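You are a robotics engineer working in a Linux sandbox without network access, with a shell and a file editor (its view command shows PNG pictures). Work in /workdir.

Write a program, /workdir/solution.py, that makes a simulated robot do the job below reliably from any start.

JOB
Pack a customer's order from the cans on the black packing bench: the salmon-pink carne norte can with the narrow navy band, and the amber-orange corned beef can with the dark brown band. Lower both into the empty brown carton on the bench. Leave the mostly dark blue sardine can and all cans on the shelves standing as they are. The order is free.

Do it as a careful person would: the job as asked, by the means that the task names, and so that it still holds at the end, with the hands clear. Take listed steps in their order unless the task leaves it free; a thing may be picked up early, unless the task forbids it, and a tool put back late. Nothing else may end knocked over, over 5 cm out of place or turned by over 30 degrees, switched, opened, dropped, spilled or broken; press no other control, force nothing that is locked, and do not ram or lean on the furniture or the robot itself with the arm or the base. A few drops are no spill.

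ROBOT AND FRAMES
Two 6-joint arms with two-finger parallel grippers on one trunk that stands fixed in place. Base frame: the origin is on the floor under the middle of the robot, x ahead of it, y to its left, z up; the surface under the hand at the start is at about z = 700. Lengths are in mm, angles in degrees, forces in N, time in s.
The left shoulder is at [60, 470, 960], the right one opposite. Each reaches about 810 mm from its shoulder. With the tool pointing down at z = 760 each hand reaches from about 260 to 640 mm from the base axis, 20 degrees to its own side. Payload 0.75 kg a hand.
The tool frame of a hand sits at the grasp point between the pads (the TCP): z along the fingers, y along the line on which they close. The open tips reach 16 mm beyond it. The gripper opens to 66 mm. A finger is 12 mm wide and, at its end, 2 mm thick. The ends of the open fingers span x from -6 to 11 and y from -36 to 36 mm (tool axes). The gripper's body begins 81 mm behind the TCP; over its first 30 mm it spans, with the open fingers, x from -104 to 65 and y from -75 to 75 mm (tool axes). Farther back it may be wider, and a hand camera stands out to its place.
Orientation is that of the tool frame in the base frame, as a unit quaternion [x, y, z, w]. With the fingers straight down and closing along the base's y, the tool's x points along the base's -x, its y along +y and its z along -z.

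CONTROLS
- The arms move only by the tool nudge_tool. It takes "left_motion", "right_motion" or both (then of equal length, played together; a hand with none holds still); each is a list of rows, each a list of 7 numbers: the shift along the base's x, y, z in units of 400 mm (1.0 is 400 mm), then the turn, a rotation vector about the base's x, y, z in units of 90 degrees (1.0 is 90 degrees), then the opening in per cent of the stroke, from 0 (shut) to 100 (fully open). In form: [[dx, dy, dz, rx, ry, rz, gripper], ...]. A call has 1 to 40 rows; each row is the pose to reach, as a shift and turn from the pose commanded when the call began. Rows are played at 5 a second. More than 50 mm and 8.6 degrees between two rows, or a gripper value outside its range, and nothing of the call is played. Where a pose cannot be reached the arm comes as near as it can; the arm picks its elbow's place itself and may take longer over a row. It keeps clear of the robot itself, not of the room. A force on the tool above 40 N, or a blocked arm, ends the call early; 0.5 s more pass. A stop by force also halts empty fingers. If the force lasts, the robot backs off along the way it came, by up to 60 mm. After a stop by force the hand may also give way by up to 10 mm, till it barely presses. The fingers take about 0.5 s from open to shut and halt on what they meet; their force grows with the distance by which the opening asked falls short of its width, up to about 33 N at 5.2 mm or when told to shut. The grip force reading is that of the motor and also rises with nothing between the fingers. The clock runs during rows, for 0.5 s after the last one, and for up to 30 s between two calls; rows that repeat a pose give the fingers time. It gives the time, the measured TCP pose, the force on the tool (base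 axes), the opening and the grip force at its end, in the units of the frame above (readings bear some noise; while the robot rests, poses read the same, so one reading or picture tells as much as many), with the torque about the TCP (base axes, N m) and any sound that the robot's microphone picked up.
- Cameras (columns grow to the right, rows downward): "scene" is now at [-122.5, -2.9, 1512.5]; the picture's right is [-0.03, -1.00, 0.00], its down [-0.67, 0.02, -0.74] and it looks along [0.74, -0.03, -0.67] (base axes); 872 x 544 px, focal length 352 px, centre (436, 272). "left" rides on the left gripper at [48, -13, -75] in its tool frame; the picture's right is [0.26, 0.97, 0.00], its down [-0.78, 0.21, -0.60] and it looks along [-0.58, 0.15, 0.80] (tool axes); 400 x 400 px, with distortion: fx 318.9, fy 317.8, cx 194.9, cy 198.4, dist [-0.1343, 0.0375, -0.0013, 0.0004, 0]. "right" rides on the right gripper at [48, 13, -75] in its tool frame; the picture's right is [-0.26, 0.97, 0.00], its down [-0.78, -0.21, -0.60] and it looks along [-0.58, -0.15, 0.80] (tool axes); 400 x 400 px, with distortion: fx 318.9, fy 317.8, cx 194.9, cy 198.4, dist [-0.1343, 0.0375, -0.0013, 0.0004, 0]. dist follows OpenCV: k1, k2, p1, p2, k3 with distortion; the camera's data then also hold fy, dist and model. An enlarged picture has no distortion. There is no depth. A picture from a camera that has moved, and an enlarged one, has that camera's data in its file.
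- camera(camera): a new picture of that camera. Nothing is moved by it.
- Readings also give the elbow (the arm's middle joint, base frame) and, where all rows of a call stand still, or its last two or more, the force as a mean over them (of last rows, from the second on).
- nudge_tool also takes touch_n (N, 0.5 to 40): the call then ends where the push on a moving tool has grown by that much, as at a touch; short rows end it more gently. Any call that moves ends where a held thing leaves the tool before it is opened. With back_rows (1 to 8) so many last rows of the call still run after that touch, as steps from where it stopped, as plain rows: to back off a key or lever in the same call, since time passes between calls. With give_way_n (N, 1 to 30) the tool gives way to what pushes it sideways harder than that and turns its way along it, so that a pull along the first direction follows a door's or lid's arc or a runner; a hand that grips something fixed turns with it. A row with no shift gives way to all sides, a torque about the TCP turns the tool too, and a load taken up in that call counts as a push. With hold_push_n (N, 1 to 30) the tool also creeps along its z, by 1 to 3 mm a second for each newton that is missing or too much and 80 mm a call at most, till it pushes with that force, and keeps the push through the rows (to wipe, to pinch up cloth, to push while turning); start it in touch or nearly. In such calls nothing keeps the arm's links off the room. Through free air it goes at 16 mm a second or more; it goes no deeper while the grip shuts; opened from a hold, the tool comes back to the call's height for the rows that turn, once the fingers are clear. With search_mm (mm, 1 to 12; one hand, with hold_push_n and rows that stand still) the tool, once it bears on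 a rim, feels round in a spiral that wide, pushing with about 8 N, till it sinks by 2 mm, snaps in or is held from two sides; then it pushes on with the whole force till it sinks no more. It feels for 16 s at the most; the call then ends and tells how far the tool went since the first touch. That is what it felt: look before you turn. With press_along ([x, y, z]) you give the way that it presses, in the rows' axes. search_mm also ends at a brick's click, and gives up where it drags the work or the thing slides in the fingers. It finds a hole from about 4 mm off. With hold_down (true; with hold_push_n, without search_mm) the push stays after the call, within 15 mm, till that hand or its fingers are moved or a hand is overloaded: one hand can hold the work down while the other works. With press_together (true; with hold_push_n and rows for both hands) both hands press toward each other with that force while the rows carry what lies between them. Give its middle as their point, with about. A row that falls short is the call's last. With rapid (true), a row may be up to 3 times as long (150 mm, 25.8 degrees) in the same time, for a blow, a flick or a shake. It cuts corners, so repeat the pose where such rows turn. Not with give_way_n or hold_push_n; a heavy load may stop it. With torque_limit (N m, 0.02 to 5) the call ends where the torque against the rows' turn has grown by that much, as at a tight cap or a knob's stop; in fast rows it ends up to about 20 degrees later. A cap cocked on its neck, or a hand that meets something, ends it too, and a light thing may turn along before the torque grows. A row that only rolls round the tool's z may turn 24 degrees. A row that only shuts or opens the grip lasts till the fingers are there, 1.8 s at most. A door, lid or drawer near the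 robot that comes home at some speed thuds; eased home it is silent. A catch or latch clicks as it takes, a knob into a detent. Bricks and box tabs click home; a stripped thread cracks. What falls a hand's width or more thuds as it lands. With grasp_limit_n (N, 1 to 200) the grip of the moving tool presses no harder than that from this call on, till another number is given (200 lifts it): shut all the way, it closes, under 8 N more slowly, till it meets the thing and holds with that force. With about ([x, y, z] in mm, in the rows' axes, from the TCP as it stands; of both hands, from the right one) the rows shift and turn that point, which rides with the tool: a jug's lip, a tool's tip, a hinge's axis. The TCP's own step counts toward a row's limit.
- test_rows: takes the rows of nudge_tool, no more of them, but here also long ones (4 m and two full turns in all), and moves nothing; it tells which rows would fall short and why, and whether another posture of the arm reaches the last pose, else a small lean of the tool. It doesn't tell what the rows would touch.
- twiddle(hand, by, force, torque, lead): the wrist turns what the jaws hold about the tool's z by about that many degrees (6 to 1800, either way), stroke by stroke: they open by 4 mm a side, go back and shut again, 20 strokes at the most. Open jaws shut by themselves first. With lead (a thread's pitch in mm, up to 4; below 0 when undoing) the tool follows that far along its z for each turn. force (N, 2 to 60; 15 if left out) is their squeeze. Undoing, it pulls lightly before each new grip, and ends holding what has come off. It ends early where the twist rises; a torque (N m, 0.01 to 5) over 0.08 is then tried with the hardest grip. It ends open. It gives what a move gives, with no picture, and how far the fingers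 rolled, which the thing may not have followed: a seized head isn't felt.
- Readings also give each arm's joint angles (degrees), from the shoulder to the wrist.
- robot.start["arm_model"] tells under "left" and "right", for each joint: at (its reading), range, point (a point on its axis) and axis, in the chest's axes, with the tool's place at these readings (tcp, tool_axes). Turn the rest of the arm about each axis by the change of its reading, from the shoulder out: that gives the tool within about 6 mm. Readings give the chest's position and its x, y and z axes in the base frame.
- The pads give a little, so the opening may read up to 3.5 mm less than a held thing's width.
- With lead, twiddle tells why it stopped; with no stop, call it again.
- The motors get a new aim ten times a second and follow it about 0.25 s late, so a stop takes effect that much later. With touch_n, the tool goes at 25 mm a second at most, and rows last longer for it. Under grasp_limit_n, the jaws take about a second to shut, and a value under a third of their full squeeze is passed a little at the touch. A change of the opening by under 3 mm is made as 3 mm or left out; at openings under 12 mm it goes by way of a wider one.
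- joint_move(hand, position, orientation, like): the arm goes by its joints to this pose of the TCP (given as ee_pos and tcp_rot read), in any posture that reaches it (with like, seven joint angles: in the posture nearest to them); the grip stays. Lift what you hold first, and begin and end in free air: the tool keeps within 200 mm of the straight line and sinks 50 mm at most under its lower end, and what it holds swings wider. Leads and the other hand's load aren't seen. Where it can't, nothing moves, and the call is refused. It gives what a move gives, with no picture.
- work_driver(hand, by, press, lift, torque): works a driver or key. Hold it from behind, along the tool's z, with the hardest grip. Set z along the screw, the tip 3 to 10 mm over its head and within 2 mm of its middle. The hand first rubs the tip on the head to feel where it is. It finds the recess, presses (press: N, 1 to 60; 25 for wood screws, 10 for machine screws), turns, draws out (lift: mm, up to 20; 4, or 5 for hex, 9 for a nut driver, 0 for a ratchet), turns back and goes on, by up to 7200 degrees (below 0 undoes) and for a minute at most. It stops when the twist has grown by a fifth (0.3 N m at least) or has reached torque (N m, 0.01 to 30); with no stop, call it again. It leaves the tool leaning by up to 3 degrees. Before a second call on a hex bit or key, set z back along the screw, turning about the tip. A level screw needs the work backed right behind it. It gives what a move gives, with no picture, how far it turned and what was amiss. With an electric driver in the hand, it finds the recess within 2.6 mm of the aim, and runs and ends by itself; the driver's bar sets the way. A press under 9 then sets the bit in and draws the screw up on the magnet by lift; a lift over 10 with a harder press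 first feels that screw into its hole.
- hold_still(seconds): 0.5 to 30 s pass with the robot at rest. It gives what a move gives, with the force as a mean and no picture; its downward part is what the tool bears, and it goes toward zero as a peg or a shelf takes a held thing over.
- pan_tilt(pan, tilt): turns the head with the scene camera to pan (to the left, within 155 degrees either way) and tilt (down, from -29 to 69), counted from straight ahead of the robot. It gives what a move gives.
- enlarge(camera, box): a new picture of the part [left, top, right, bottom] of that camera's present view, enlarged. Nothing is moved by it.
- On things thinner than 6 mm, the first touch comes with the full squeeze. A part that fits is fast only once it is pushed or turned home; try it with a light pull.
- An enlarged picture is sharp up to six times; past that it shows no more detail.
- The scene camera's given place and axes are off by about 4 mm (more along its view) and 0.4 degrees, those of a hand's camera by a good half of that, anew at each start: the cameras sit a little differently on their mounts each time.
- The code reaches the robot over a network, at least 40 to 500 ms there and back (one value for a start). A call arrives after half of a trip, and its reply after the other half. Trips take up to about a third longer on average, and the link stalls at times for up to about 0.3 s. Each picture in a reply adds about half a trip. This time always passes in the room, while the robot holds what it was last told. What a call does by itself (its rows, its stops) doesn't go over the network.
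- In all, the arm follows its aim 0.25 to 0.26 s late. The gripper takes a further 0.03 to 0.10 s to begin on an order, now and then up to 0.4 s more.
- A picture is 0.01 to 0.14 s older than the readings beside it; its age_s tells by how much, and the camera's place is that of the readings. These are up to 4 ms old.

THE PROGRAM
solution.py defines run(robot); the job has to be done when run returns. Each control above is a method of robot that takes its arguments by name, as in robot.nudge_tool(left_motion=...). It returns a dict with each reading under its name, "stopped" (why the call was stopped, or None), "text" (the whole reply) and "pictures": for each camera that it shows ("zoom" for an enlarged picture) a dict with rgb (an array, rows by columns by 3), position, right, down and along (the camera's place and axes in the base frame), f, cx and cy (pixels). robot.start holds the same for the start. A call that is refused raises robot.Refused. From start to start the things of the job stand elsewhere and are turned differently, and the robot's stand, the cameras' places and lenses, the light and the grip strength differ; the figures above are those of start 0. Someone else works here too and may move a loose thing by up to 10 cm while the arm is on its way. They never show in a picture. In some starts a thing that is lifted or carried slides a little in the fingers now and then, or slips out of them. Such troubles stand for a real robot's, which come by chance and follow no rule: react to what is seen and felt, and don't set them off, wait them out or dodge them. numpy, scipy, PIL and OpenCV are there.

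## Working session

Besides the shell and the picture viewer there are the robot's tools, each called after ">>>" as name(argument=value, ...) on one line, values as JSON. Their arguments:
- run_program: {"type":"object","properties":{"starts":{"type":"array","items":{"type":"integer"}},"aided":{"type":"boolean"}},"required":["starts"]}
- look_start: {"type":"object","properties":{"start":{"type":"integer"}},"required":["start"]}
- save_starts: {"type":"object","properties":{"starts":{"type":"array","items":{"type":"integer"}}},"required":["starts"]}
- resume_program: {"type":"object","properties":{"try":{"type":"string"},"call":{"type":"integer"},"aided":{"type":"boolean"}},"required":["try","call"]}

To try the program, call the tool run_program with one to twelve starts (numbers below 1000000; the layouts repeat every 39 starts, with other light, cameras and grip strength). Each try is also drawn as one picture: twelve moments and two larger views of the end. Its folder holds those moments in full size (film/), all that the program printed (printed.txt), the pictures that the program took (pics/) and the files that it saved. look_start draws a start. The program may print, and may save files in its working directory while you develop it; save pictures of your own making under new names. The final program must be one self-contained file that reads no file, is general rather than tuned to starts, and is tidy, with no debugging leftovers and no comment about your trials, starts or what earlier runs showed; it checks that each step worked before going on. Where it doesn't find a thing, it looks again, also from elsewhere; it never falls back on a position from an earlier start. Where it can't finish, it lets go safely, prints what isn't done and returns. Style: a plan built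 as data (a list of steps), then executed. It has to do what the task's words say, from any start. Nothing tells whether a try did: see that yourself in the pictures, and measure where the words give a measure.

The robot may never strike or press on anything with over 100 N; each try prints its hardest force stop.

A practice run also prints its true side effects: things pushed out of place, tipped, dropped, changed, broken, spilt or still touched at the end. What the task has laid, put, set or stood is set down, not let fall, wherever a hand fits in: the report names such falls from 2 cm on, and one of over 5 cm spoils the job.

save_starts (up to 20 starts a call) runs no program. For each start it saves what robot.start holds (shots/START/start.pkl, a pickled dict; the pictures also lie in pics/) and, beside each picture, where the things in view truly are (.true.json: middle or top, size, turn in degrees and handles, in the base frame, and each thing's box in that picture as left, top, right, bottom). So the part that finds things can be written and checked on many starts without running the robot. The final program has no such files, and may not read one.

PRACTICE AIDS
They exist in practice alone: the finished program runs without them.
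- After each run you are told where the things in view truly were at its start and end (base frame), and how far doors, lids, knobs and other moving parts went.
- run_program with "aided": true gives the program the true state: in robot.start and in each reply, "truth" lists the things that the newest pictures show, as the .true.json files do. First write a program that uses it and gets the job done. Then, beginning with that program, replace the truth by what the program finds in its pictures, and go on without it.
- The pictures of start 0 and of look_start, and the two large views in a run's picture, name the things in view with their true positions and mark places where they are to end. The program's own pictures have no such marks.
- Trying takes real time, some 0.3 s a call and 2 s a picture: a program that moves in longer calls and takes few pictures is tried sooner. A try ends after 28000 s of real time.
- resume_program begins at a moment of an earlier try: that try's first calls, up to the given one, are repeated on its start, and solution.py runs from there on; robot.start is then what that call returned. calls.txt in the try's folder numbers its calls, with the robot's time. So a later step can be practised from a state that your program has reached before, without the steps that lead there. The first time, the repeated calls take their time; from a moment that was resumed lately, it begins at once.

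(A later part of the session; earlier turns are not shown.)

```bash
cd /workdir && cat parts/1_head* parts/2_vision*
```

```text
"""Pack the carne norte can and the corned beef can into the empty carton.

The head camera finds the carton, the cans and what stands near them. A small
planner picks a grip that also fits into the carton. The hand camera guides the
fingers round the can and watches it until it stands on the carton's floor.
Lengths are in mm and angles in degrees, in the base frame unless told otherwise.
"""
import itertools
import math
from dataclasses import dataclass, replace
from functools import partial

import cv2
import numpy as np
from scipy.optimize import least_squares
from scipy.spatial.transform import Rotation

UP = np.array([0.0, 0.0, 1.0])

# ------------------------------------------------------------------ the things

BENCH_Z = 700.0

CAN_RADIUS = 26.5
CAN_HEIGHT = 88.0
SEAM_HEIGHT, FOOT_HEIGHT = 3.0, 4.5  # the bare metal above and below the label
CARNE_NORTE = "carne norte can"
CORNED_BEEF = "corned beef can"
SARDINES = "sardine can"
ORDER = (CARNE_NORTE, CORNED_BEEF)
# Colour of each label's main part, of the band under the lid, and of the lid.
LABELS = {CARNE_NORTE: ("salmon", "navy", "grey"),
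          CORNED_BEEF: ("amber", "brown", "grey"),
          SARDINES: ("teal", "salmon", "card")}

# The carton about the middle of its floor: back left, back right, front right, front left.
FLOOR_Z = BENCH_Z + 4.0
RIM_Z = BENCH_Z + 173.0
CARTON_RIM = np.array([[68.0, 173.0], [68.0, -138.0], [-87.0, -201.0], [-119.0, 169.0]])
CARTON_FLOOR = np.array([[68.0, 166.0], [64.0, -160.0], [-68.0, -182.0], [-99.0, 164.0]])
# The lower edges of the back, right, front and left flap, which hang down outside.
CARTON_HEMS = np.array([[[104.0, 173.0, 797.0], [104.0, -138.0, 797.0]],
                        [[84.0, -188.0, 805.0], [-50.0, -234.0, 815.0]],
                        [[-116.0, -176.0, 790.0], [-152.0, 158.0, 790.0]],
                        [[-112.0, 205.0, 795.0], [68.0, 211.0, 795.0]]])

# Colours as log(red / green) and log(blue / green) in white light, and their spread.
COLOURS = {
    "grey": (-0.01, -0.02, 0.09),
    "card": (0.17, -0.37, 0.07),
    "salmon": (0.53, -0.16, 0.11),
    "navy": (-0.05, 0.34, 0.11),
    "amber": (0.39, -0.64, 0.11),
    "brown": (0.74, -0.47, 0.13),
    "teal": (-0.45, 0.17, 0.16),
}
# What a colour pales to where the lamps shine on the side of a can that lies.
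GLOSS = {"amber": "card", "brown": "salmon"}

# ------------------------------------------------------------------- the robot

SHOULDERS = {"left": np.array([60.0, 470.0, 960.0]), "right": np.array([60.0, -470.0, 960.0])}
UPPER_ARM, FOREARM, WRIST_TO_TCP = 306.0, 300.0, 200.0
# The point of the tool frame that is brought onto a can's axis.
PINCH = np.array([2.0, 0.0, 11.0])
# About where the hand camera sits in the tool frame, and where it looks.
EYE, SIGHT = np.array([48.0, 0.0, -75.0]), np.array([-0.59, 0.0, 0.81])
# The open hand as boxes in the tool frame (x, y and z ranges), each also mirrored in y.
HAND_BOXES = (((-7, 12), (33, 40), (-5, 16)),  # finger tip
              ((-16, 18), (35, 52), (-25, -5)),  # finger
              ((-27, 28), (38, 62), (-55, -25)),  # finger root
              ((-20, 20), (40, 63), (-73, -55)),  # carriage
              ((-20, 20), (45, 76), (-103, -72)),  # rail's end
              ((-38, 32), (-55, 55), (-103, -72)),  # rail
              ((44, 66), (-25, 25), (-98, -68)),  # hand camera
              ((-118, -62), (-22, 22), (-140, -93)),  # housing opposite the camera
              ((-30, 30), (-30, 30), (-235, -100)))  # wrist
# Heights of the TCP at which the empty hand, and the hand with a can, pass over the carton.
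PASS_Z, CARRY_Z = RIM_Z + 70.0, RIM_Z + 105.0

# -------------------------------------------------------------------- geometry


def unit(vector):
    return vector / (np.linalg.norm(vector, axis=-1, keepdims=True) + 1e-9)


def grid(*axes):
    """All combinations of the given values, one to a row."""
    return np.stack(np.meshgrid(*axes, indexing="ij"), -1).reshape(-1, len(axes)).astype(float)


def level(heading):
    """Level unit vectors that point along the given headings."""
    angle = np.radians(heading)
    return np.stack([np.cos(angle), np.sin(angle), np.zeros_like(angle)], -1)


def heading_of(vector):
    return np.degrees(np.arctan2(vector[..., 1], vector[..., 0]))


def angle_between(a, b):
    return math.degrees(math.acos(np.clip(unit(a) @ unit(b), -1.0, 1.0)))


def turn_onto(a, b):
    """The smallest rotation that turns one direction onto another."""
    return Rotation.from_rotvec(unit(np.cross(a, b)) * angle_between(a, b), degrees=True)


def about_up(angle):
    return Rotation.from_euler("z", angle, degrees=True)


def hand_frame(heading, lean):
    """The tool's orientation with the fingers leaning from straight down toward the heading."""
    angles = np.stack(np.broadcast_arrays(heading, 180.0 - np.asarray(lean)), -1)
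    return Rotation.from_euler("ZY", angles, degrees=True)


@dataclass
class Can:
    centre: np.ndarray
    axis: np.ndarray  # from the base to the lid
    score: float = 0.0

    @property
    def lid(self):
        return self.centre + self.axis * CAN_HEIGHT / 2

    @property
    def standing(self):
        return abs(self.axis[2]) > 0.7

    @property
    def half_height(self):
        return CAN_HEIGHT / 2 if self.standing else CAN_RADIUS

    def points(self, outer=CAN_RADIUS):
        """Points all through the can, out to the given radius."""
        across = unit(np.cross(self.axis, [0.6, 0.64, 0.48]))
        turn, radius, along = grid(np.radians(np.arange(0, 360, 20)), [outer / 2, outer], np.linspace(-0.5, 0.5, 6)).T
        ring = np.outer(np.cos(turn), across) + np.outer(np.sin(turn), np.cross(self.axis, across))
        return self.centre + radius[:, None] * ring + np.outer(along * CAN_HEIGHT, self.axis)


@dataclass
class Carton:
    middle: np.ndarray
    yaw: float
    score: float = 0.0

    def place(self, points):
        """From the carton's own frame to the base frame; heights stay as they are."""
        turned = about_up(self.yaw).apply(points.reshape(-1, 3))
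        return (turned + [*self.middle, 0.0]).reshape(points.shape)

    def depth(self, points):
        """How far points lie inside the outline of the floor; below zero outside."""
        corners = self.place(np.c_[CARTON_FLOOR, np.zeros(4)])
        inward = unit(np.cross(np.roll(corners, -1, axis=0) - corners, UP))
        return ((points[..., None, :2] - corners[:, :2]) * inward[:, :2]).sum(-1).min(-1)

    def holds(self, can):
        return self.depth(can.centre) > 0.0


def panels(lower_edges):
    """Quadrilaterals that hang from the four sides of the carton's rim."""
    rim = np.c_[CARTON_RIM, np.full(4, RIM_Z)]
    return np.array([[rim[i], rim[(i + 1) % 4], edge[1], edge[0]] for i, edge in enumerate(lower_edges)])


CARTON_WALLS = panels([[[*CARTON_FLOOR[j % 4], BENCH_Z] for j in (i, i + 1)] for i in range(4)])
CARTON_FLAPS = panels(CARTON_HEMS)
CARTON_PANELS = np.concatenate([CARTON_WALLS, CARTON_FLAPS])


@dataclass
class Pose:
    position: np.ndarray
    rotation: Rotation

    def shifted(self, offset):
        """The pose moved along the base's axes."""
        return Pose(self.position + offset, self.rotation)

    def backed(self, offset):
        """The pose moved along its own axes."""
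        return self.shifted(self.rotation.apply(offset))

    def into_tool(self, can):
        inverse = self.rotation.inv()
        return Can(inverse.apply(can.centre - self.position), inverse.apply(can.axis), can.score)

    def from_tool(self, can):
        return Can(self.position + self.rotation.apply(can.centre), self.rotation.apply(can.axis), can.score)


# ---------------------------------------------------------------------- seeing

class View:
    """A picture with its camera."""

    def __init__(self, picture, tint=(0.0, 0.0)):
        self.rgb = np.asarray(picture["rgb"], np.float32)
        self.position = np.asarray(picture["position"], float)
        self.axes = np.array([picture["right"], picture["down"], picture["along"]], float)
        self.focal = np.array([picture["f"], picture.get("fy", picture["f"])], float)
        self.centre = np.array([picture["cx"], picture["cy"]], float)
        self.distortion = np.asarray(picture.get("dist", np.zeros(5)), float)
        self.size = np.array(self.rgb.shape[1::-1])
        log = np.log(cv2.GaussianBlur(self.rgb, (0, 0), 0.8) + 4.0)
        self.brightness = log.max(-1)
        self.raw_chroma = log[..., [0, 2]] - log[..., [1]]
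        self.balance(tint)

    def balance(self, tint):
        """Take the light's tint off, and rate each pixel against each colour."""
        self.tint = np.asarray(tint, np.float32)
        chroma = self.raw_chroma - self.tint
        fits = {name: np.exp(-0.5 * ((chroma - np.float32([r, b])) ** 2).sum(-1) / spread ** 2)
                for name, (r, b, spread) in COLOURS.items()}
        total = sum(fits.values()) + 0.02
        self.colour = {name: fit / total for name, fit in fits.items()}
        light = np.clip((self.brightness - 4.2) / 0.5, 0.0, 1.0)
        self.colour["white"] = self.colour["grey"] * light
        self.colour["black"] = self.colour["grey"] * (1.0 - light)
        # Two pictures that set a bare lid, and a whole can, off against what is round it.
        self.metal = self.brightness - 1.5 * np.linalg.norm(chroma, axis=-1)
        self.vivid = self.brightness + 3.0 * np.linalg.norm(chroma, axis=-1)

    def remount(self, reading, pose):
        """Move the camera along with its hand, from the pose as read to the pose as it truly is."""
        turn = pose.rotation * reading.rotation.inv()
        self.position = pose.position + turn.apply(self.position - reading.position)
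        self.axes = turn.apply(self.axes)

    def project(self, points):
        local = (np.asarray(points) - self.position) @ self.axes.T
        flat = np.clip(local[..., :2] / np.maximum(local[..., 2:], 1.0), -3.0, 3.0)
        if self.distortion.any():
            k1, k2, p1, p2, k3 = self.distortion
            x, y = flat[..., 0], flat[..., 1]
            r2 = x * x + y * y
            gain = 1.0 + r2 * (k1 + r2 * (k2 + r2 * k3))
            flat = np.stack([x * gain + 2 * p1 * x * y + p2 * (r2 + 2 * x * x),
                             y * gain + 2 * p2 * x * y + p1 * (r2 + 2 * y * y)], -1)
        return flat * self.focal + self.centre - 0.5

    def shows(self, pixels, margin=1):
        return ((pixels >= margin) & (pixels <= self.size - 1 - margin)).all(-1)

    def sample(self, image, pixels):
        """The image's values at the pixels, and zero off the picture."""
        flat = pixels.reshape(-1, 2).astype(np.float32)
        padded = np.pad(flat, ((0, -len(flat) % 1024), (0, 0))).reshape(-1, 1024, 2)
        values = cv2.remap(np.asarray(image, np.float32), padded, None, cv2.INTER_LINEAR)
        return values.ravel()[:len(flat)].reshape(pixels.shape[:-1])

    def cover(self, polygons):
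        """A mask of the pixels that the convex hulls of the given point sets cover."""
        mask = np.zeros(self.brightness.shape, np.uint8)
        for points in polygons:
            cv2.fillConvexPoly(mask, cv2.convexHull(np.round(self.project(points)).astype(np.int32)), 1)
        return mask.astype(bool)


def climb(rate, start, steps, rounds=4):
    """Improve a set of parameters on ever finer grids; rate takes one set to a row."""
    best, steps = np.asarray(start, float), np.asarray(steps, float)
    offsets = grid(*[(-2, -1, 0, 1, 2) if step else (0,) for step in steps])
    for _ in range(rounds):
        trials = best + offsets * steps
        rates = rate(trials)
        best, steps = trials[rates.argmax()], steps / 2
    return best, float(rates.max())


def bench_tint(view):
    """The light's tint, taken from the black bench."""
    pixels = view.project(grid(np.arange(300, 700, 10), np.arange(-400, 600, 10), [BENCH_Z]))
    pixels = np.round(pixels[view.shows(pixels)]).astype(int)
    brightness = view.brightness[pixels[:, 1], pixels[:, 0]]
    dark = pixels[brightness <= np.median(brightness)]
    return np.median(view.raw_chroma[dark[:, 1], dark[:, 0]], axis=0)


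def card_tint(view, carton):
    """The light's tint, taken from the carton's bright front flap."""
    flap = view.cover([carton.place(CARTON_FLAPS[2])]) & (view.colour["card"] > 0.3)
    if flap.sum() < 100:
        return view.tint
    return np.median(view.raw_chroma[flap], axis=0) - COLOURS["card"][:2]


def find_carton(view, near=None):
    """Fit the outline of the rim and the flaps to the card-coloured pixels."""
    card = view.colour["card"] * np.clip((view.brightness - 3.6) / 0.5, 0.0, 1.0)
    share = np.linspace(0.04, 0.96, 24)[:, None]
    back, right, front, left = CARTON_FLAPS
    # Edges with card on one side and the bench or the carton's dark inside on the other.
    edges = [(back[0], back[1]), (right[3], right[2]), (front[0], front[3]), (front[3], front[2]),
             (front[2], front[1]), (left[3], left[2])]
    outline = np.concatenate([a + share * (b - a) for a, b in edges])
    onward = np.concatenate([np.repeat([unit(b - a)], len(share), 0) for a, b in edges])
    rim = front[0] + share * (front[1] - front[0])
    faces = np.concatenate([front[0] + share * (front[1] - front[0]) + (front[3] - front[0]) / 2,
                            back[0] + share * (back[1] - back[0]) - 25.0 * UP])

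    def pixels_of(poses, points):
        along = level(poses[:, 2])[:, None]
        placed = points[:, :1] * along + points[:, 1:2] * np.cross(UP, along) + points[:, 2:] * UP
        return view.project(placed + np.c_[poses[:, :2], np.zeros(len(poses))][:, None])

    def rate(poses, image, shade, reach):
        at = pixels_of(poses, outline)
        tangent = unit(pixels_of(poses, outline + onward) - at)
        inward = reach * np.stack([-tangent[..., 1], tangent[..., 0]], -1)
        contrast = (view.sample(image, at + inward) - view.sample(image, at - inward)).mean(-1)
        at, down = pixels_of(poses, rim), np.array([0.0, reach])
        lip = np.clip(view.sample(shade, at + down) - view.sample(shade, at - down), -0.8, 0.8).mean(-1)
        return contrast + 0.3 * lip + 0.5 * view.sample(image, pixels_of(poses, faces)).mean(-1)

    def rater(blur):
        width = blur * view.focal[0] / 900.0
        image, shade = (cv2.GaussianBlur(np.float32(layer), (0, 0), width) for layer in (card, view.brightness))
        return lambda poses: rate(poses, image, shade, 1.3 * width)

    if near is None:
        poses = grid(np.arange(280, 680, 16), np.arange(-320, 321, 16), np.arange(-36, 37, 6))
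    else:
        poses = [*near.middle, near.yaw] + grid(np.arange(-120, 121, 12), np.arange(-120, 121, 12), np.arange(-24, 25, 6))
    coarse = rater(10.0)
    pose, _ = climb(coarse, poses[coarse(poses).argmax()], (6, 6, 2), rounds=2)
    pose, score = climb(rater(3.0), pose, (3, 3, 1))
    return Carton(pose[:2], pose[2], score)


class BenchMap:
    """Where the bench is, and how high other cartons with their goods rise on it."""
< truncated lines 343-349 >
...eros(np.prod(self.SHAPE))]
        cells = cells.reshape(*self.SHAPE, 3)
        packing = cv2.dilate(np.uint8(view.cover(carton.place(CARTON_PANELS))), np.ones((9, 9), np.uint8))

        def seen(image, height):
            return view.sample(image, view.project(cells + height * UP))

        def grown(mask, distance):
            return cv2.distanceTransform(np.uint8(~mask), cv2.DIST_L2, 5) * self.CELL <= distance

        def opened(mask, width):
            return cv2.morphologyEx(np.uint8(mask), cv2.MORPH_OPEN, np.ones((width, width), np.uint8)) > 0

        def patches(mask, width):
            count, labels = cv2.connectedComponents(np.uint8(opened(mask, width)))
            return sorted((labels == label for label in range(1, count)), key=np.sum, reverse=True)

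        def hull(mask):
            filled = np.zeros(self.SHAPE, np.uint8)
            return cv2.fillConvexPoly(filled, cv2.convexHull(cv2.findNonZero(np.uint8(mask))), 1) > 0

        brightness = seen(view.brightness, BENCH_Z)
        grey = (seen(view.colour["grey"], BENCH_Z) > 0.5) & (cells[..., 0] > 300) & (cells[..., 0] < 900)
        lighter = brightness - np.median(brightness[grey])
        dark = grey & (lighter < 0.3)
        hidden = seen(packing, BENCH_Z) > 0.5
        bench = hull(patches(dark | hidden, 7)[0] & dark)
        self.inner = ~grown(~bench, 40.0)
        self.cluttered = grown(opened(~hidden & ~(grey & (lighter < 0.7)), 3) & bench, 44.0)
        bench = np.maximum.accumulate(bench[::-1], axis=0)[::-1]

        # A flap's hem hangs a little above the bench; goods are heaped up behind the front edge.
        hem = BENCH_Z + 30.0
        card = (seen(view.colour["card"], hem) > 0.6) & (seen(view.brightness, hem) > 4.0)
        self.heights = np.zeros(self.SHAPE, np.float32)
        for patch in patches(card & (seen(packing, hem) < 0.5) & bench, 11):
            if patch.sum() * self.CELL ** 2 > 6000:
                # The front edge runs straight on where the empty carton hides it.
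                front = patch.any(axis=1).argmax()
                block = hull(patch)
                block[front + 1] |= patch[:front + 32].any(axis=0)
                block = np.maximum.accumulate(block, axis=0)
                heap = np.interp(self.CELL * block.cumsum(axis=0), (0, 44, 140), (hem, RIM_Z - 15.0, RIM_Z + 75.0))
                self.heights = np.maximum(self.heights, heap * block)
        self.free = grown(bench, 28.0) & grown(self.heights == 0, 28.0)

    @classmethod
    def index(cls, points):
        cells = np.round((points[..., :2] - cls.CORNER) / cls.CELL).astype(int)
        return np.clip(cells[..., 0], 0, cls.SHAPE[0] - 1), np.clip(cells[..., 1], 0, cls.SHAPE[1] - 1)


def behind_carton(view, carton, points):
    """Which points a wall or a flap of the carton hides from the camera."""
    rays = points - view.position
    hidden = np.zeros(points.shape[:-1], bool)
    for a, b, c, d in carton.place(CARTON_PANELS):
        for corners in ((a, b, c), (a, c, d)):
            weights = rays @ np.linalg.inv(np.array(corners) - view.position)
            hidden |= (weights > 0).all(-1) & (weights.sum(-1) > 1.0)
    return hidden


def can_patches(eye, centres, axes):
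    """Points on what the eye sees of cans in the given poses: body, band, end, and just beside them."""
    to_eye = eye - centres
    along = (to_eye * axes).sum(-1, keepdims=True)
    facing = unit(to_eye - along * axes)
    beside = np.cross(axes, facing)
    frames = np.stack([facing, beside, axes], 1)

    def side(heights):
        turn, height = grid(np.radians([-60, -40, -20, 0, 20, 40, 60]), heights).T
        return np.c_[CAN_RADIUS * np.cos(turn), CAN_RADIUS * np.sin(turn), height]

    turn, radius = grid(np.radians(np.arange(0, 360, 36)), [12.0, 22.0]).T
    disc = np.c_[radius * np.cos(turn), radius * np.sin(turn), np.zeros_like(turn)]
    margin = np.r_[grid([0.0], [-CAN_RADIUS - 7, CAN_RADIUS + 7], np.linspace(-36, 36, 7)), side([-51])]
    body, band, end, rest = (centres[:, None] + points @ frames
                             for points in (side([-37, -27, -17, -7, 3, 11]), side([24, 31, 38]), disc, margin))
    return body, band, end + (np.sign(along) * axes * CAN_HEIGHT / 2)[:, None], rest


def can_rater(view, name, carton, distance, standing):
    """A function that tells how well cans with given centres and axes explain the picture, about 1 at best."""
    gloss = 0.0 if standing else 0.7 * ~view.cover(carton.place(CARTON_PANELS))
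    main, band, lid = (view.colour[colour] + gloss * view.colour.get(GLOSS.get(colour), 0.0) for colour in LABELS[name])
    white, black = view.colour["white"], view.colour["black"]
    evidence = [1.4 * main + 0.55 * white - 0.4 - 0.3 * black,
                1.4 * band + 0.6 * white - 0.4 - 0.3 * main,
                1.5 * np.maximum(lid, white) - 0.9 - 0.7 * np.minimum(lid, black),
                -(main + band)]
    evidence = [cv2.GaussianBlur(image, (0, 0), 2.0 * view.focal[0] / distance) for image in evidence]
    weights = (0.5, 0.35, 0.3, 0.3)

    def rate(centres, axes):
        total = 0.0
        for points, image, weight in zip(can_patches(view.position, centres, axes), evidence, weights):
            pixels = view.project(points)
            visible = view.shows(pixels) & ~behind_carton(view, carton, points)
            total = total + weight * (view.sample(image, pixels) * visible).mean(-1) / (0.25 + 0.75 * visible.mean(-1))
        return total

    return rate


def resting(poses, standing):
    """Centres and axes of cans that stand, or lie, at poses given as x, y and heading."""
    height = BENCH_Z + (CAN_HEIGHT / 2 if standing else CAN_RADIUS)
    centres = np.c_[poses[:, :2], np.full(len(poses), height)]
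    return centres, np.tile(UP, (len(poses), 1)) if standing else level(poses[:, 2])


def rate_resting(rate, carton, standing, poses):
    """The rates of cans that rest on the bench, with those ruled out that would reach into the carton."""
    centres, axes = resting(poses, standing)
    ends = centres + np.multiply.outer([-35.0, 35.0], axes)
    return rate(centres, axes) - (carton.depth(ends) > -15.0).any(0)


def spots_round(point, reach, step=6.0):
    span = np.arange(-reach, reach + 0.1, step)
    return point[:2] + grid(span, span)


def find_cans(view, name, carton, spots):
    """The standing or lying cans at the spots that best explain the label's colours, best first."""
    distance = np.linalg.norm(np.r_[spots.mean(0), BENCH_Z + CAN_HEIGHT / 2] - view.position)
    label = sum(view.colour[colour] for colour in LABELS[name][:2])
    label = cv2.GaussianBlur(label, (0, 0), 5.0 * view.focal[0] / distance)
    found = []
    for standing, heights, headings, stride in ((True, (15, 40, 75), [0], 1), (False, (35,), range(0, 360, 20), 3)):
        seen = np.max([view.sample(label, view.project(np.c_[spots, np.full(len(spots), BENCH_Z + height)]))
                       for height in heights], axis=0)
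        likely = spots[seen > 0.08][::stride]
        if not len(likely):
            continue
        poses = np.concatenate([np.c_[likely, np.full(len(likely), heading)] for heading in headings])
        rate = partial(rate_resting, can_rater(view, name, carton, distance, standing), carton, standing)
        rates = rate(poses)
        for _ in range(3):
            if rates.max() <= 0.0:
                break
            start = poses[rates.argmax()]
            rates[np.linalg.norm(poses[:, :2] - start[:2], axis=1) < 50.0] = -1.0
            pose, score = climb(rate, start, (4, 4, 0 if standing else 6))
            found.append(Can(*(part[0] for part in resting(pose[None], standing)), score))
    return sorted(found, key=lambda can: -can.score)


def follow_can(view, name, carton, can, reach=36.0):
    """Find a can by its colours near where it is expected, taking its height as known."""
    rate = can_rater(view, name, carton, np.linalg.norm(can.centre - view.position), can.standing)

    def placed(poses):
        return np.c_[poses[:, :2], np.full(len(poses), can.centre[2])], about_up(poses[:, 2:]).apply(can.axis)

    poses = np.pad(spots_round(can.centre, reach), ((0, 0), (0, 1)))
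    start = poses[rate(*placed(poses)).argmax()]
    pose, score = climb(lambda trials: rate(*placed(trials)), start, (3, 3, 0 if can.standing else 4))
    return Can(*(part[0] for part in placed(pose[None])), score)


def fit_outline(view, image, can, pivot, points, shifts, hinges, trials, doubts):
    """Fit a can by a closed outline, given as points about a pivot, that is brighter in the image than its surround.

    A fit is three shifts and two turns about the hinges, each known to within its doubt. The best of
    each set of trials is snapped to the edges. The result's score is the share of the outline on edges.
    """
    scale = view.focal[0] / np.linalg.norm(pivot - view.position)
    soft = cv2.GaussianBlur(image, (0, 0), 1.1 * scale)

    def turned(fit):
        return Rotation.from_rotvec(fit[..., 3:] @ hinges, degrees=True)

    def outline(fit):
        return view.project((pivot + fit[..., :3] @ shifts)[..., None, :] + points @ turned(fit).inv().as_matrix())

    def normals(pixels):
        tangent = unit(np.roll(pixels, -1, -2) - np.roll(pixels, 1, -2))
        normal = np.stack([tangent[..., 1], -tangent[..., 0]], -1)
        return normal * np.sign((normal * (pixels - pixels.mean(-2, keepdims=True))).sum(-1, keepdims=True))

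    def contrast(fits):
        pixels = outline(fits)
        outward = 2.0 * scale * normals(pixels)
        step = np.clip(view.sample(soft, pixels - outward) - view.sample(soft, pixels + outward), -0.7, 0.7)
        return (step * view.shows(pixels + outward)).mean(-1)

    def snap(fits):
        fit, _ = climb(contrast, fits[contrast(fits).argmax()], (1, 1, 0, 0, 0), rounds=2)
        for window in (2.5, 1.5, 1.0):
            pixels = outline(fit)
            outward = normals(pixels)
            rays = pixels[:, None] + np.linspace(-window, window, 25)[:, None] * scale * outward[:, None]
            half = max(0.5 * scale, 1.0) * outward[:, None]
            step = view.sample(image, rays - half) - view.sample(image, rays + half)
            edges = rays[np.arange(len(rays)), step.argmax(-1)]
            good = (step.max(-1) > 0.15) & view.shows(rays, 2).all(-1)

            def misses(values):
                return ((outline(values) - edges) * outward).sum(-1)[good] / scale

            fit = least_squares(lambda values: np.r_[misses(values) / 0.3, values / doubts], fit,
                                loss="cauchy", f_scale=1.5).x
        return fit, (np.abs(misses(fit)) < 0.5).sum() / max(view.shows(pixels).sum(), 0.75 * len(points))

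    fit, found = max(map(snap, trials), key=lambda result: result[1] - 0.04 * (result[0][2] / doubts[2]) ** 2)
    return Can(pivot + fit[:3] @ shifts + turned(fit).apply(can.centre - pivot), turned(fit).apply(can.axis), found)


def fit_lid(view, can, reach=14.0, depth=10.0, tilt=6.0):
    """Measure a can by its bright lid: up to reach beside where it is expected, and about depth nearer or farther."""
    sight = unit(can.lid - view.position)
    sideways = unit(np.cross(sight, can.axis + [1e-3, 0.0, 0.0]))
    hinges = np.array([sideways, np.cross(sideways, can.axis)])
    spokes = CAN_RADIUS * level(np.arange(0.0, 360.0, 6.0))[:, :2] @ hinges
    # On the camera's side the bright outline is the lower edge of the seam.
    near_side = spokes @ (view.position - can.lid) > CAN_RADIUS ** 2
    points = spokes - np.outer(np.where(near_side, SEAM_HEIGHT, 0.5), can.axis)
    # The lid's inner rings look like its outline seen from farther off, so several distances are tried.
    span = np.arange(-reach, reach + 0.1, 2.0)
    trials = [grid(span, span, [farther], [0.0], [0.0]) for farther in (-depth, 0.0, depth)]
    return fit_outline(view, view.metal, can, can.lid, points, np.array([sideways, np.cross(sight, sideways), sight]),
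                       hinges, trials, np.array([3.0 * reach, 3.0 * reach, depth, tilt, tilt]))


def fit_side(view, can, reach=14.0, depth=4.0, tilt=3.0):
    """Measure a lying can by its whole outline: up to reach beside where it is expected, about depth higher or lower."""
    eye = view.position - can.centre
    along = eye @ can.axis
    facing = unit(eye - along * can.axis)
    grazing = math.degrees(math.acos(min(CAN_RADIUS / (eye @ facing), 1.0)))
    rows = []
    for end, length in ((1.0, CAN_HEIGHT / 2), (-1.0, CAN_HEIGHT / 2 - FOOT_HEIGHT)):
        # Along one side, and round the end: by its far edge if the eye sees its face.
        last = 360.0 - grazing if end * along > length else -grazing
        rows += [end * grid([grazing], np.linspace(-37.0, 37.0, 20)), end * grid(np.linspace(grazing, last, 16), [length])]
    turn, height = np.concatenate(rows).T
    points = (CAN_RADIUS * level(turn) + np.outer(height, UP)) @ [facing, np.cross(can.axis, facing), can.axis]
    span = np.arange(-reach, reach + 0.1, 2.0)
    trials = [grid(span, span, [higher], np.arange(-16.0, 17.0, 4.0), [0.0]) for higher in (-depth, 0.0, depth)]
    return fit_outline(view, view.vivid, can, can.centre, points, np.eye(3), np.array([UP, np.cross(can.axis, UP)]),
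                       trials, np.array([3.0 * reach, 3.0 * reach, depth, 30.0, tilt]))


def trace(view, can, reach):
    """A can that rests on the bench, moved onto its outline. The score tells how much of that shows."""
    if can.standing:
        seen = fit_lid(view, can, reach, tilt=2.0)
        mark, found, axis = can.lid, seen.lid, UP
    else:
        seen = fit_side(view, can, reach, tilt=1.0)
        mark, found, axis = can.centre, seen.centre, level(heading_of(seen.axis))
    # The known height tells the distance better than the apparent size does.
    ray = found - view.position
    return Can(can.centre - mark + view.position + ray * (mark[2] - view.position[2]) / ray[2], axis, seen.score)


def find_lids(view, spots):
    """The standing cans at the spots whose silver lids show best, whatever their labels."""
    lids = np.c_[spots, np.full(len(spots), BENCH_Z + CAN_HEIGHT)]
    soft = cv2.GaussianBlur(view.metal, (0, 0), 2.0 * view.focal[0] / np.linalg.norm(lids.mean(0) - view.position))
    middle, inside, outside = (view.project(lids[:, None] + radius * level(np.arange(0.0, 360.0, 15.0)))
                               for radius in (CAN_RADIUS / 2, CAN_RADIUS - 4.0, CAN_RADIUS + 5.0))
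    steps = np.clip(view.sample(soft, inside) - view.sample(soft, outside), -0.7, 0.7) * view.shows(outside)
    rates = steps.mean(-1) * (view.sample(view.colour["grey"], middle).mean(-1) > 0.5)
    found = []
    while len(found) < 4 and rates.max() > 0.15:
        lid = lids[rates.argmax()]
        rates[np.linalg.norm(lids - lid, axis=1) < 50.0] = 0.0
        found.append(trace(view, Can(lid - CAN_HEIGHT / 2 * UP, UP), reach=8.0))
    return sorted(found, key=lambda can: -can.score)
```

```bash
cd /workdir && cat parts/3_planner* parts/4_arm*
```

```text
# -------------------------------------------------------------------- planning

AMPLE = 32.0  # more clearance than this is of no further use
OUT_OF_REACH = 60.0  # a pose with this much strain is not tried
DETOUR = 70.0  # what speaks against standing a can on the bench to take a new grip
# How far under the lid a can may be gripped, and what speaks against that.
GRIP_DEPTHS = {34.0: 0.0, 28.0: 2.0, 22.0: 5.0, 15.0: 20.0}


def box_edges(ranges):
    """Points along the edges of a box."""
    spans = [np.linspace(low, high, math.ceil((high - low) / 10) + 1) for low, high in ranges]
    return np.concatenate([grid(*ranges[:i], spans[i], *ranges[i + 1:]) for i in range(3)])


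HAND_POINTS = np.unique(np.concatenate([box_edges(box) * [1, mirror, 1]
                                        for box in HAND_BOXES for mirror in (1, -1)]).round(1), axis=0)


class Room:
    """The distance from any place to the carton, the given cans and the other goods on the bench."""

    def __init__(self, bench, carton, cans, flaps=True):
        along, down = grid(np.linspace(0, 1, 130), np.linspace(0, 1, 25)).T[..., None]
        points = [(a + along * (b - a)) * (1 - down) + (d + along * (c - d)) * down
                  for a, b, c, d in carton.place(CARTON_PANELS if flaps else CARTON_WALLS)]
        points = np.concatenate(points + [can.points() for can in cans])
        heights = bench.heights.copy()
        np.maximum.at(heights, BenchMap.index(points), points[:, 2])
        cell = BenchMap.CELL
        flat = np.stack([cv2.distanceTransform(np.uint8(heights < z - cell / 2), cv2.DIST_L2, 5)
                         for z in np.arange(BENCH_Z, CARRY_Z + AMPLE, cell)])
        flat = cell * np.minimum(flat, AMPLE / cell)
        self.field = flat.copy()
        for rise in range(1, int(AMPLE / cell)):
            self.field[rise:] = np.minimum(self.field[rise:], np.hypot(flat[:-rise], rise * cell))

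    def distance(self, points):
        levels = np.round((points[..., 2] - BENCH_Z) / BenchMap.CELL).astype(int)
        return self.field[(np.clip(levels, 0, len(self.field) - 1), *BenchMap.index(points))]


def tightness(clearance):
    return 100.0 * (1.0 - clearance / AMPLE) ** 3


def strain(shoulder, positions, frames):
    """How hard tool poses are for an arm: zero in easy postures, steeply more toward its limits."""
    closing, fingers = frames[..., 1], frames[..., 2]
    wrist = positions - WRIST_TO_TCP * fingers - shoulder
    span = np.linalg.norm(wrist, axis=-1)
    outward = level(heading_of(wrist))
    bend = np.arccos(np.clip((UPPER_ARM ** 2 + span ** 2 - FOREARM ** 2) / (2 * UPPER_ARM * span), -1.0, 1.0))
    rise = (np.arcsin(wrist[:, 2] / span) + bend)[:, None]
    forearm = unit(wrist - UPPER_ARM * (np.cos(rise) * outward + np.sin(rise) * UP))
    hinge = unit(np.cross(forearm, fingers))

    def between(a, b):
        return np.degrees(np.arccos(np.clip((a * b).sum(-1), -1.0, 1.0)))

    def beyond(value, easy, limit):
        return OUT_OF_REACH * np.maximum((value - easy) / (limit - easy), 0.0) ** 3

    pitch = between(forearm, fingers)
    return (beyond(span, 530.0, 594.0) + beyond(span, 330.0, 220.0) + beyond(pitch, 100.0, 122.0)
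            + beyond(pitch, 45.0, 12.0) + beyond(between(hinge, np.cross(UP, outward)), 10.0, 85.0)
            + beyond(between(hinge, closing), 0.0, 170.0))


def overhead(shoulder, pose, height):
    """A pose raised to a height, and leant outward as far as the arm needs to get there."""
    position, leans = np.r_[pose.position[:2], height], np.arange(0.0, 41.0)
    hinge = np.cross(level(heading_of(position - shoulder)), UP)
    rotations = Rotation.from_rotvec(np.outer(leans, hinge), degrees=True) * pose.rotation
    accepted = min(strain(shoulder, pose.position[None], pose.rotation.as_matrix()[None])[0], OUT_OF_REACH)
    costs = np.maximum(strain(shoulder, position[None], rotations.as_matrix()), accepted) + 4.0 * leans
    return Pose(position, rotations[int(costs.argmin())])


def outward_pose(shoulder, position):
    """A pose that leaves the hand free to turn either way."""
    return Pose(position, hand_frame(heading_of(position - shoulder), 10.0))


def plan_look(room, shoulder, point):
    """An easy pose above everything from which the hand camera has a free view of a point."""
    headings, leans = grid(np.arange(0, 360, 10), np.arange(-20, 31, 5)).T
    rotations = hand_frame(headings, leans)
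    eyes, sights = rotations.apply(EYE), rotations.apply(SIGHT)
    rays = sights * (PASS_Z + eyes[:, 2:] - point[2]) / sights[:, 2:]
    positions = point + rays - eyes
    line_of_sight = point + np.linspace(0.15, 1.0, 30)[:, None] * rays[:, None]
    costs = (strain(shoulder, positions, rotations.as_matrix()) + tightness(room.distance(line_of_sight).min(-1))
             + np.linalg.norm(rays, axis=1) / 20.0)
    return Pose(positions[costs.argmin()], rotations[int(costs.argmin())])


@dataclass
class Choice:
    """A pose for the hand, with the clearance that it leaves and what speaks against it."""
    pose: Pose
    clearance: float
    cost: float


def best_pose(room, shoulder, rotations, anchor, targets, extra, load=()):
    """The easiest and roomiest pose that brings a point of the tool frame to one of the targets.

    The extra costs are given with a row for each rotation and a column for each target.
    """
    which, target = grid(np.arange(len(rotations)), np.arange(len(targets))).astype(int).T
    frames = rotations.as_matrix()[which]
    positions = targets[target] - frames @ anchor
    costs = strain(shoulder, positions, frames)
    easy = np.flatnonzero(costs < OUT_OF_REACH)
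    if not len(easy):
        return None
    points = positions[easy, None] + np.concatenate([HAND_POINTS, *load]) @ frames[easy].transpose(0, 2, 1)
    distances = room.distance(points)
    clearances = np.minimum(distances.min(-1), points[:, :len(HAND_POINTS), 2].min(-1) - BENCH_Z + 10.0)
    costs = (costs + np.broadcast_to(extra, (len(rotations), len(targets))).ravel())[easy]
    costs += tightness(clearances) + (distances == 0).sum(-1)
    best = costs.argmin()
    return Choice(Pose(positions[easy[best]], rotations[int(which[easy[best]])]), clearances[best], costs[best])


def cheapest(choices):
    return min(filter(None, choices), key=lambda choice: choice.cost, default=None)


def carton_places(carton):
    """Where a can may stand in the carton: rows of x, y, the ground's height, and what speaks against the place."""
    spots = grid(np.arange(-64, 33, 4), np.arange(-120, 121, 15), [FLOOR_Z])
    # A can in the middle would be in the way of the next one.
    return np.c_[carton.place(spots), np.maximum(60.0 - np.abs(spots[:, 1]), 0.0) / 6.0]


def bench_places(bench, carton, origin):
    """Where a can from the origin may be put on the bench to take a new grip on it, in rows as for the carton."""
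    spots = spots_round(origin, 200.0, step=25.0)
    away, cells = np.linalg.norm(spots - origin[:2], axis=1), BenchMap.index(spots)
    usable = bench.inner[cells] & (~bench.cluttered[cells] | (away < 100.0)) & (carton.depth(spots) < -60.0)
    return np.c_[spots, np.full(len(spots), BENCH_Z), DETOUR + away / 40.0][usable]


def plan_set_down(room, shoulder, places, rotation, held, turn=5.0):
    """The best pose that puts a can, held as given in the tool frame, on one of the places."""
    turns = about_up(np.arange(-120.0, 121.0, turn)[:, None])
    if held.axis[2] > -0.5:
        return plan_lay_down(room, shoulder, places, turns, rotation, held)
    rotations = turns * turn_onto(rotation.apply(held.axis), UP) * rotation
    # The can may come nearer to a wall than the hand: it does not have to pass the rim there.
    return best_pose(room, shoulder, rotations, held.centre, places[:, :3] + CAN_HEIGHT / 2 * UP, places[:, 3],
                     [held.points(CAN_RADIUS - 8.0)])


def plan_lay_down(room, shoulder, places, turns, rotation, held):
    """The best pose that lays a can which is held across, turned so that the next grip can stand it up."""
    rotation = hand_frame(heading_of(np.cross(rotation.apply([0.0, 1.0, 0.0]), UP)), 0.0)
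    axis = rotation.apply(held.axis)
    rotation = turn_onto(axis, axis * [1.0, 1.0, 0.0]) * rotation
    targets = places[:, :3] + CAN_RADIUS * UP
    choices = []
    for slanted in hand_frame(heading_of(axis) + np.array([0.0, 180.0]), np.array([-35.0, 35.0])):
        frames = np.repeat((turns * slanted).as_matrix(), len(targets), axis=0)
        next_strain = strain(shoulder, np.tile(targets, (len(turns), 1)), frames).reshape(len(turns), -1)
        next_hand = held.centre + (rotation.inv() * slanted).apply(HAND_POINTS - PINCH)
        choices.append(best_pose(room, shoulder, turns * rotation, held.centre, targets,
                                 places[:, 3] + DETOUR + next_strain, [held.points(), next_hand[::3]]))
    return cheapest(choices)


def in_fingers(grip, can):
    """A can in the tool frame once the pads have closed on it and squared it up."""
    held = grip.into_tool(can)
    pinched = held.centre + held.axis * ((PINCH - held.centre) @ held.axis)
    axis = unit(held.axis * [1.0, 0.0, 1.0])
    return Can(pinched * [1.0, 0.0, 1.0] + axis * ((held.centre - pinched) @ held.axis), axis)


def way_up(grip, can):
    """The step, for each millimetre of height, that takes the open fingers off a can without touching it."""
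    if can.standing:
        return UP
    closing = grip.rotation.apply([0.0, 1.0, 0.0])
    return (UP - closing[2] * closing) / (1.0 - closing[2] ** 2)


def grip_options(can):
    """Sets of grips that hold a can alike: their rotations, the point to pinch, and what speaks against each."""
    if can.standing:
        headings, rolls = grid(np.arange(0.0, 360.0, 5.0), (-10.0, 0.0, 10.0)).T
        for lean, (depth, shallow) in itertools.product(range(0, 56, 5), GRIP_DEPTHS.items()):
            rotations = hand_frame(headings, lean) * Rotation.from_euler("x", rolls[:, None], degrees=True)
            yield rotations, can.lid - depth * can.axis, shallow + (lean / 20.0) ** 2 + 2.0 * np.abs(rolls)
    else:
        rolls = np.arange(-24.0, 25.0, 6.0)
        rolled = Rotation.from_rotvec(np.outer(rolls, can.axis), degrees=True)
        for about, lean, along in itertools.product((0.0, 180.0), range(-50, 51, 5), (-12.0, 0.0, 12.0, 24.0)):
            rotations = rolled * hand_frame(heading_of(can.axis) + about, lean)
            yield rotations, can.centre + along * can.axis - 3.0 * UP, abs(along) / 4.0 + (rolls / 6.0) ** 2


def plan_grip(room, shoulder, places, can, failed):
    """The grip on a can that does best both where it is and where it is to go, unlike those that have failed."""
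    grips = []
    for rotations, point, extra in grip_options(can):
        for rotation in failed:
            extra = extra + np.maximum(30.0 - np.degrees((rotations * rotation.inv()).magnitude()), 0.0)
        grips.append(best_pose(room, shoulder, rotations, PINCH, point[None], extra[:, None]))
    best = None
    for grip in sorted(filter(None, grips), key=lambda grip: grip.cost):
        if best and grip.cost + places[:, 3].min() >= best.cost:
            break
        set_down = plan_set_down(room, shoulder, places[::3], grip.pose.rotation, in_fingers(grip.pose, can), turn=15.0)
        best = cheapest([best, set_down and replace(grip, cost=grip.cost + set_down.cost)])
    return best


def draw_clear(room, pose, held):
    """A pose close by from which the hand and its can are free to rise; a can may have rolled under a flap."""
    offsets = np.pad(spots_round(np.zeros(2), 60.0, step=10.0), ((0, 0), (0, 1)), constant_values=25.0)
    distances = room.distance(pose.backed(np.r_[HAND_POINTS, held.points()]).position + offsets[:, None])
    costs = tightness(distances.min(-1)) + (distances == 0).sum(-1) + np.linalg.norm(offsets[:, :2], axis=1)
    return pose.shifted(offsets[costs.argmin()])


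def passing_height(room, start, end, held):
    """The lowest height of the TCP at which the hand and its can have a free way from over one pose to over another."""
    shares = np.linspace(0.0, 1.0, 16)[:, None]
    turn = (end.rotation * start.rotation.inv()).as_rotvec()
    frames = (Rotation.from_rotvec(shares * turn) * start.rotation).as_matrix()
    points = np.r_[HAND_POINTS, held.points()] @ frames.transpose(0, 2, 1)
    points += ((start.position + shares * (end.position - start.position)) * [1.0, 1.0, 0.0])[:, None]
    heights = np.arange(BENCH_Z + 50.0 - points[..., 2].min(), CARRY_Z, 15.0)
    return next((height for height in heights if room.distance(points + (height - 20.0) * UP).min() >= 24.0), CARRY_Z)


# ---------------------------------------------------------------------- moving

OPEN, SHUT = 100.0, 0.0


class Setback(Exception):
    """A step has not worked out."""


class Arm:
    """One arm. Its poses are the readings, corrected by what its camera has seen."""

    ROW_SHIFT, ROW_TURN, MOST_ROWS = 28.0, 6.5, 38

    def __init__(self, robot, side):
        self.robot, self.side = robot, side
        self.readings = robot.start
        self.opening = OPEN
        self.tint = None
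        self.forget_calibration()

    def read(self, name):
        return self.readings[f"{self.side}_{name}"]

    @property
    def shoulder(self):
        return SHOULDERS[self.side] + self.shift

    @property
    def reading(self):
        return Pose(np.array(self.read("ee_pos"), float), Rotation.from_quat(self.read("tcp_rot")))

    @property
    def pose(self):
        return Pose(self.reading.position + self.shift, self.twist * self.reading.rotation)

    def reading_at(self, pose):
        return Pose(pose.position - self.shift, self.twist.inv() * pose.rotation)

    def calibrate(self, seen, known, tilt_doubt):
        """Correct the readings so that a can, seen from the present pose, comes to lie where it is known to be."""
        in_tool, twist, shift = self.pose.into_tool(seen), self.twist, self.shift

        def misses(change):
            self.twist, self.shift = Rotation.from_rotvec(change[:3], degrees=True) * twist, shift + change[3:]
            can = self.pose.from_tool(in_tool)
            return np.r_[(can.lid - known.lid) / 0.3, np.degrees(can.axis - known.axis) / tilt_doubt,
                         change[:3] / 2.5, change[3:] / [6.0, 6.0, 3.0]]

        misses(least_squares(misses, np.zeros(6)).x)

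    def forget_calibration(self):
        self.twist, self.shift = Rotation.identity(), np.zeros(3)

    def view(self):
        view = View(self.robot.camera(camera=self.side)["pictures"][self.side])
        view.remount(self.reading, self.pose)
        if self.tint is None:
            self.tint = bench_tint(view)
        view.balance(self.tint)
        return view

    def play(self, rows):
        self.readings = self.robot.nudge_tool(**{f"{self.side}_motion": rows})
        return self.readings["stopped"]

    def travel(self, *goals, pace=1.0):
        """Go through the poses in straight lines; tells why the move was stopped, if it was."""
        start = last = self.reading
        rows = []
        for goal in map(self.reading_at, goals):
            shift, turn = goal.position - last.position, (goal.rotation * last.rotation.inv()).as_rotvec(degrees=True)
            count = math.ceil(max(np.linalg.norm(shift) / self.ROW_SHIFT, np.linalg.norm(turn) / self.ROW_TURN, 0.1) / pace)
            for share in np.arange(1, count + 1) / count:
                turned = Rotation.from_rotvec(share * turn, degrees=True) * last.rotation * start.rotation.inv()
                rows.append([*(last.position + share * shift - start.position) / 400.0,
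                             *turned.as_rotvec(degrees=True) / 90.0, self.opening])
            last = goal
        if len(rows) > self.MOST_ROWS:
            return self.travel(*goals, pace=pace * 1.15)
        return self.play(np.array(rows + rows[-1:]).tolist())

    def off(self, goal, way=UP):
        """How far the hand is beside the way up from a pose, above that pose and turned from it."""
        pose = self.pose
        offset = pose.position - goal.position
        return (np.linalg.norm(offset - offset[2] * way), offset[2],
                math.degrees((goal.rotation * pose.rotation.inv()).magnitude()))

    def steer(self, goal, rise, way=UP):
        """One short move onto the way up from a pose. Small turns are left out: they only stir up the joints' friction."""
        height = self.pose.position[2] + rise
        target = overhead(self.shoulder, goal.shifted((height - goal.position[2]) * (way - UP)), height)
        return self.travel(target if self.off(target)[2] > 2.5 else Pose(target.position, self.pose.rotation))

    def reach(self, *goals, tolerance=6.0, pace=1.0):
        """Go through free air to the last pose, and make up for how far the soft joints trail."""
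        stopped = self.travel(*goals, pace=pace)
        for _ in range(5):
            beside, above, turn = self.off(goals[-1])
            if stopped or (beside < tolerance and abs(above) < 9.0 and turn < 4.0):
                break
            stopped = self.steer(goals[-1], -above if abs(above) > 6.0 else 0.0)
        self.check_load()
        beside, above, _ = self.off(goals[-1])
        if stopped or math.hypot(beside, above) > tolerance + 15.0:
            raise Setback(f"the {self.side} arm did not get where it was sent")

    def sink(self, goal, step, way=UP):
        """Go down in short steps, to a pose or till something bears the hand; tells how far above the pose it ends.

        The force reading is mostly friction, so it counts only where the hand has stopped following.
        """
        limit = 14.0
        for _ in range(30):
            beside, above, _ = self.off(goal, way)
            if above < 2.0 and beside < 3.0:
                break
            drop = np.clip(above, 0.0, step if beside < 4.0 else 2.0)
            stopped = self.steer(goal, -drop, way)
            push = self.read("ft_force")[2]
            if drop > 3.0 and above - self.off(goal)[1] > 0.7 * drop:
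                limit = push + 4.0
            elif stopped or push > limit:
                break
        return self.off(goal)[1]

    def touch_down(self, goal):
        """Feel for the ground that should bear the held can at about a pose."""
        if self.sink(goal.shifted(14.0 * UP), step=18.0) < 6.0:
            self.sink(goal.shifted(-25.0 * UP), step=5.0)

    def set_fingers(self, opening, ease=0.0):
        """Open or shut, after easing the hand up by so much."""
        rows = [[0.0, 0.0, ease / 400.0, 0.0, 0.0, 0.0, width] for width in [self.opening] * 2 + [opening] * 4]
        self.opening = opening
        self.play(rows)

    @property
    def holding(self):
        return self.opening == SHUT and self.read("gripper_width") > CAN_RADIUS

    def check_load(self):
        if self.opening == SHUT and not self.holding:
            raise Setback("it has slipped out of the fingers")

    def rise(self, height):
        """Go straight up out of whatever is round the hand, and on to a height."""
        climb_by = height - self.pose.position[2]
        if climb_by > 15.0:
            clear = self.pose.shifted(min(60.0, climb_by / 2) * UP)
            self.travel(clear, overhead(self.shoulder, clear, height), pace=0.6)

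    def swing(self, goal):
        """The poses that lead through free air to a goal, without the wrist winding up against its stop."""
        if self.off(goal)[2] < 100.0:
            return [goal]
        return [outward_pose(self.shoulder, (self.pose.position + goal.position) / 2), goal]

    def park(self):
        """Rise, and swing out of the head camera's view."""
        outward = np.sign(SHOULDERS[self.side][1])
        rest = Pose(np.array([290.0, 620.0 * outward, 1080.0]), hand_frame(30.0 * outward, 0.0))
        self.rise(PASS_Z + 10.0)
        if np.linalg.norm(self.pose.position - rest.position) > 60.0:
            self.travel(*self.swing(rest))
```

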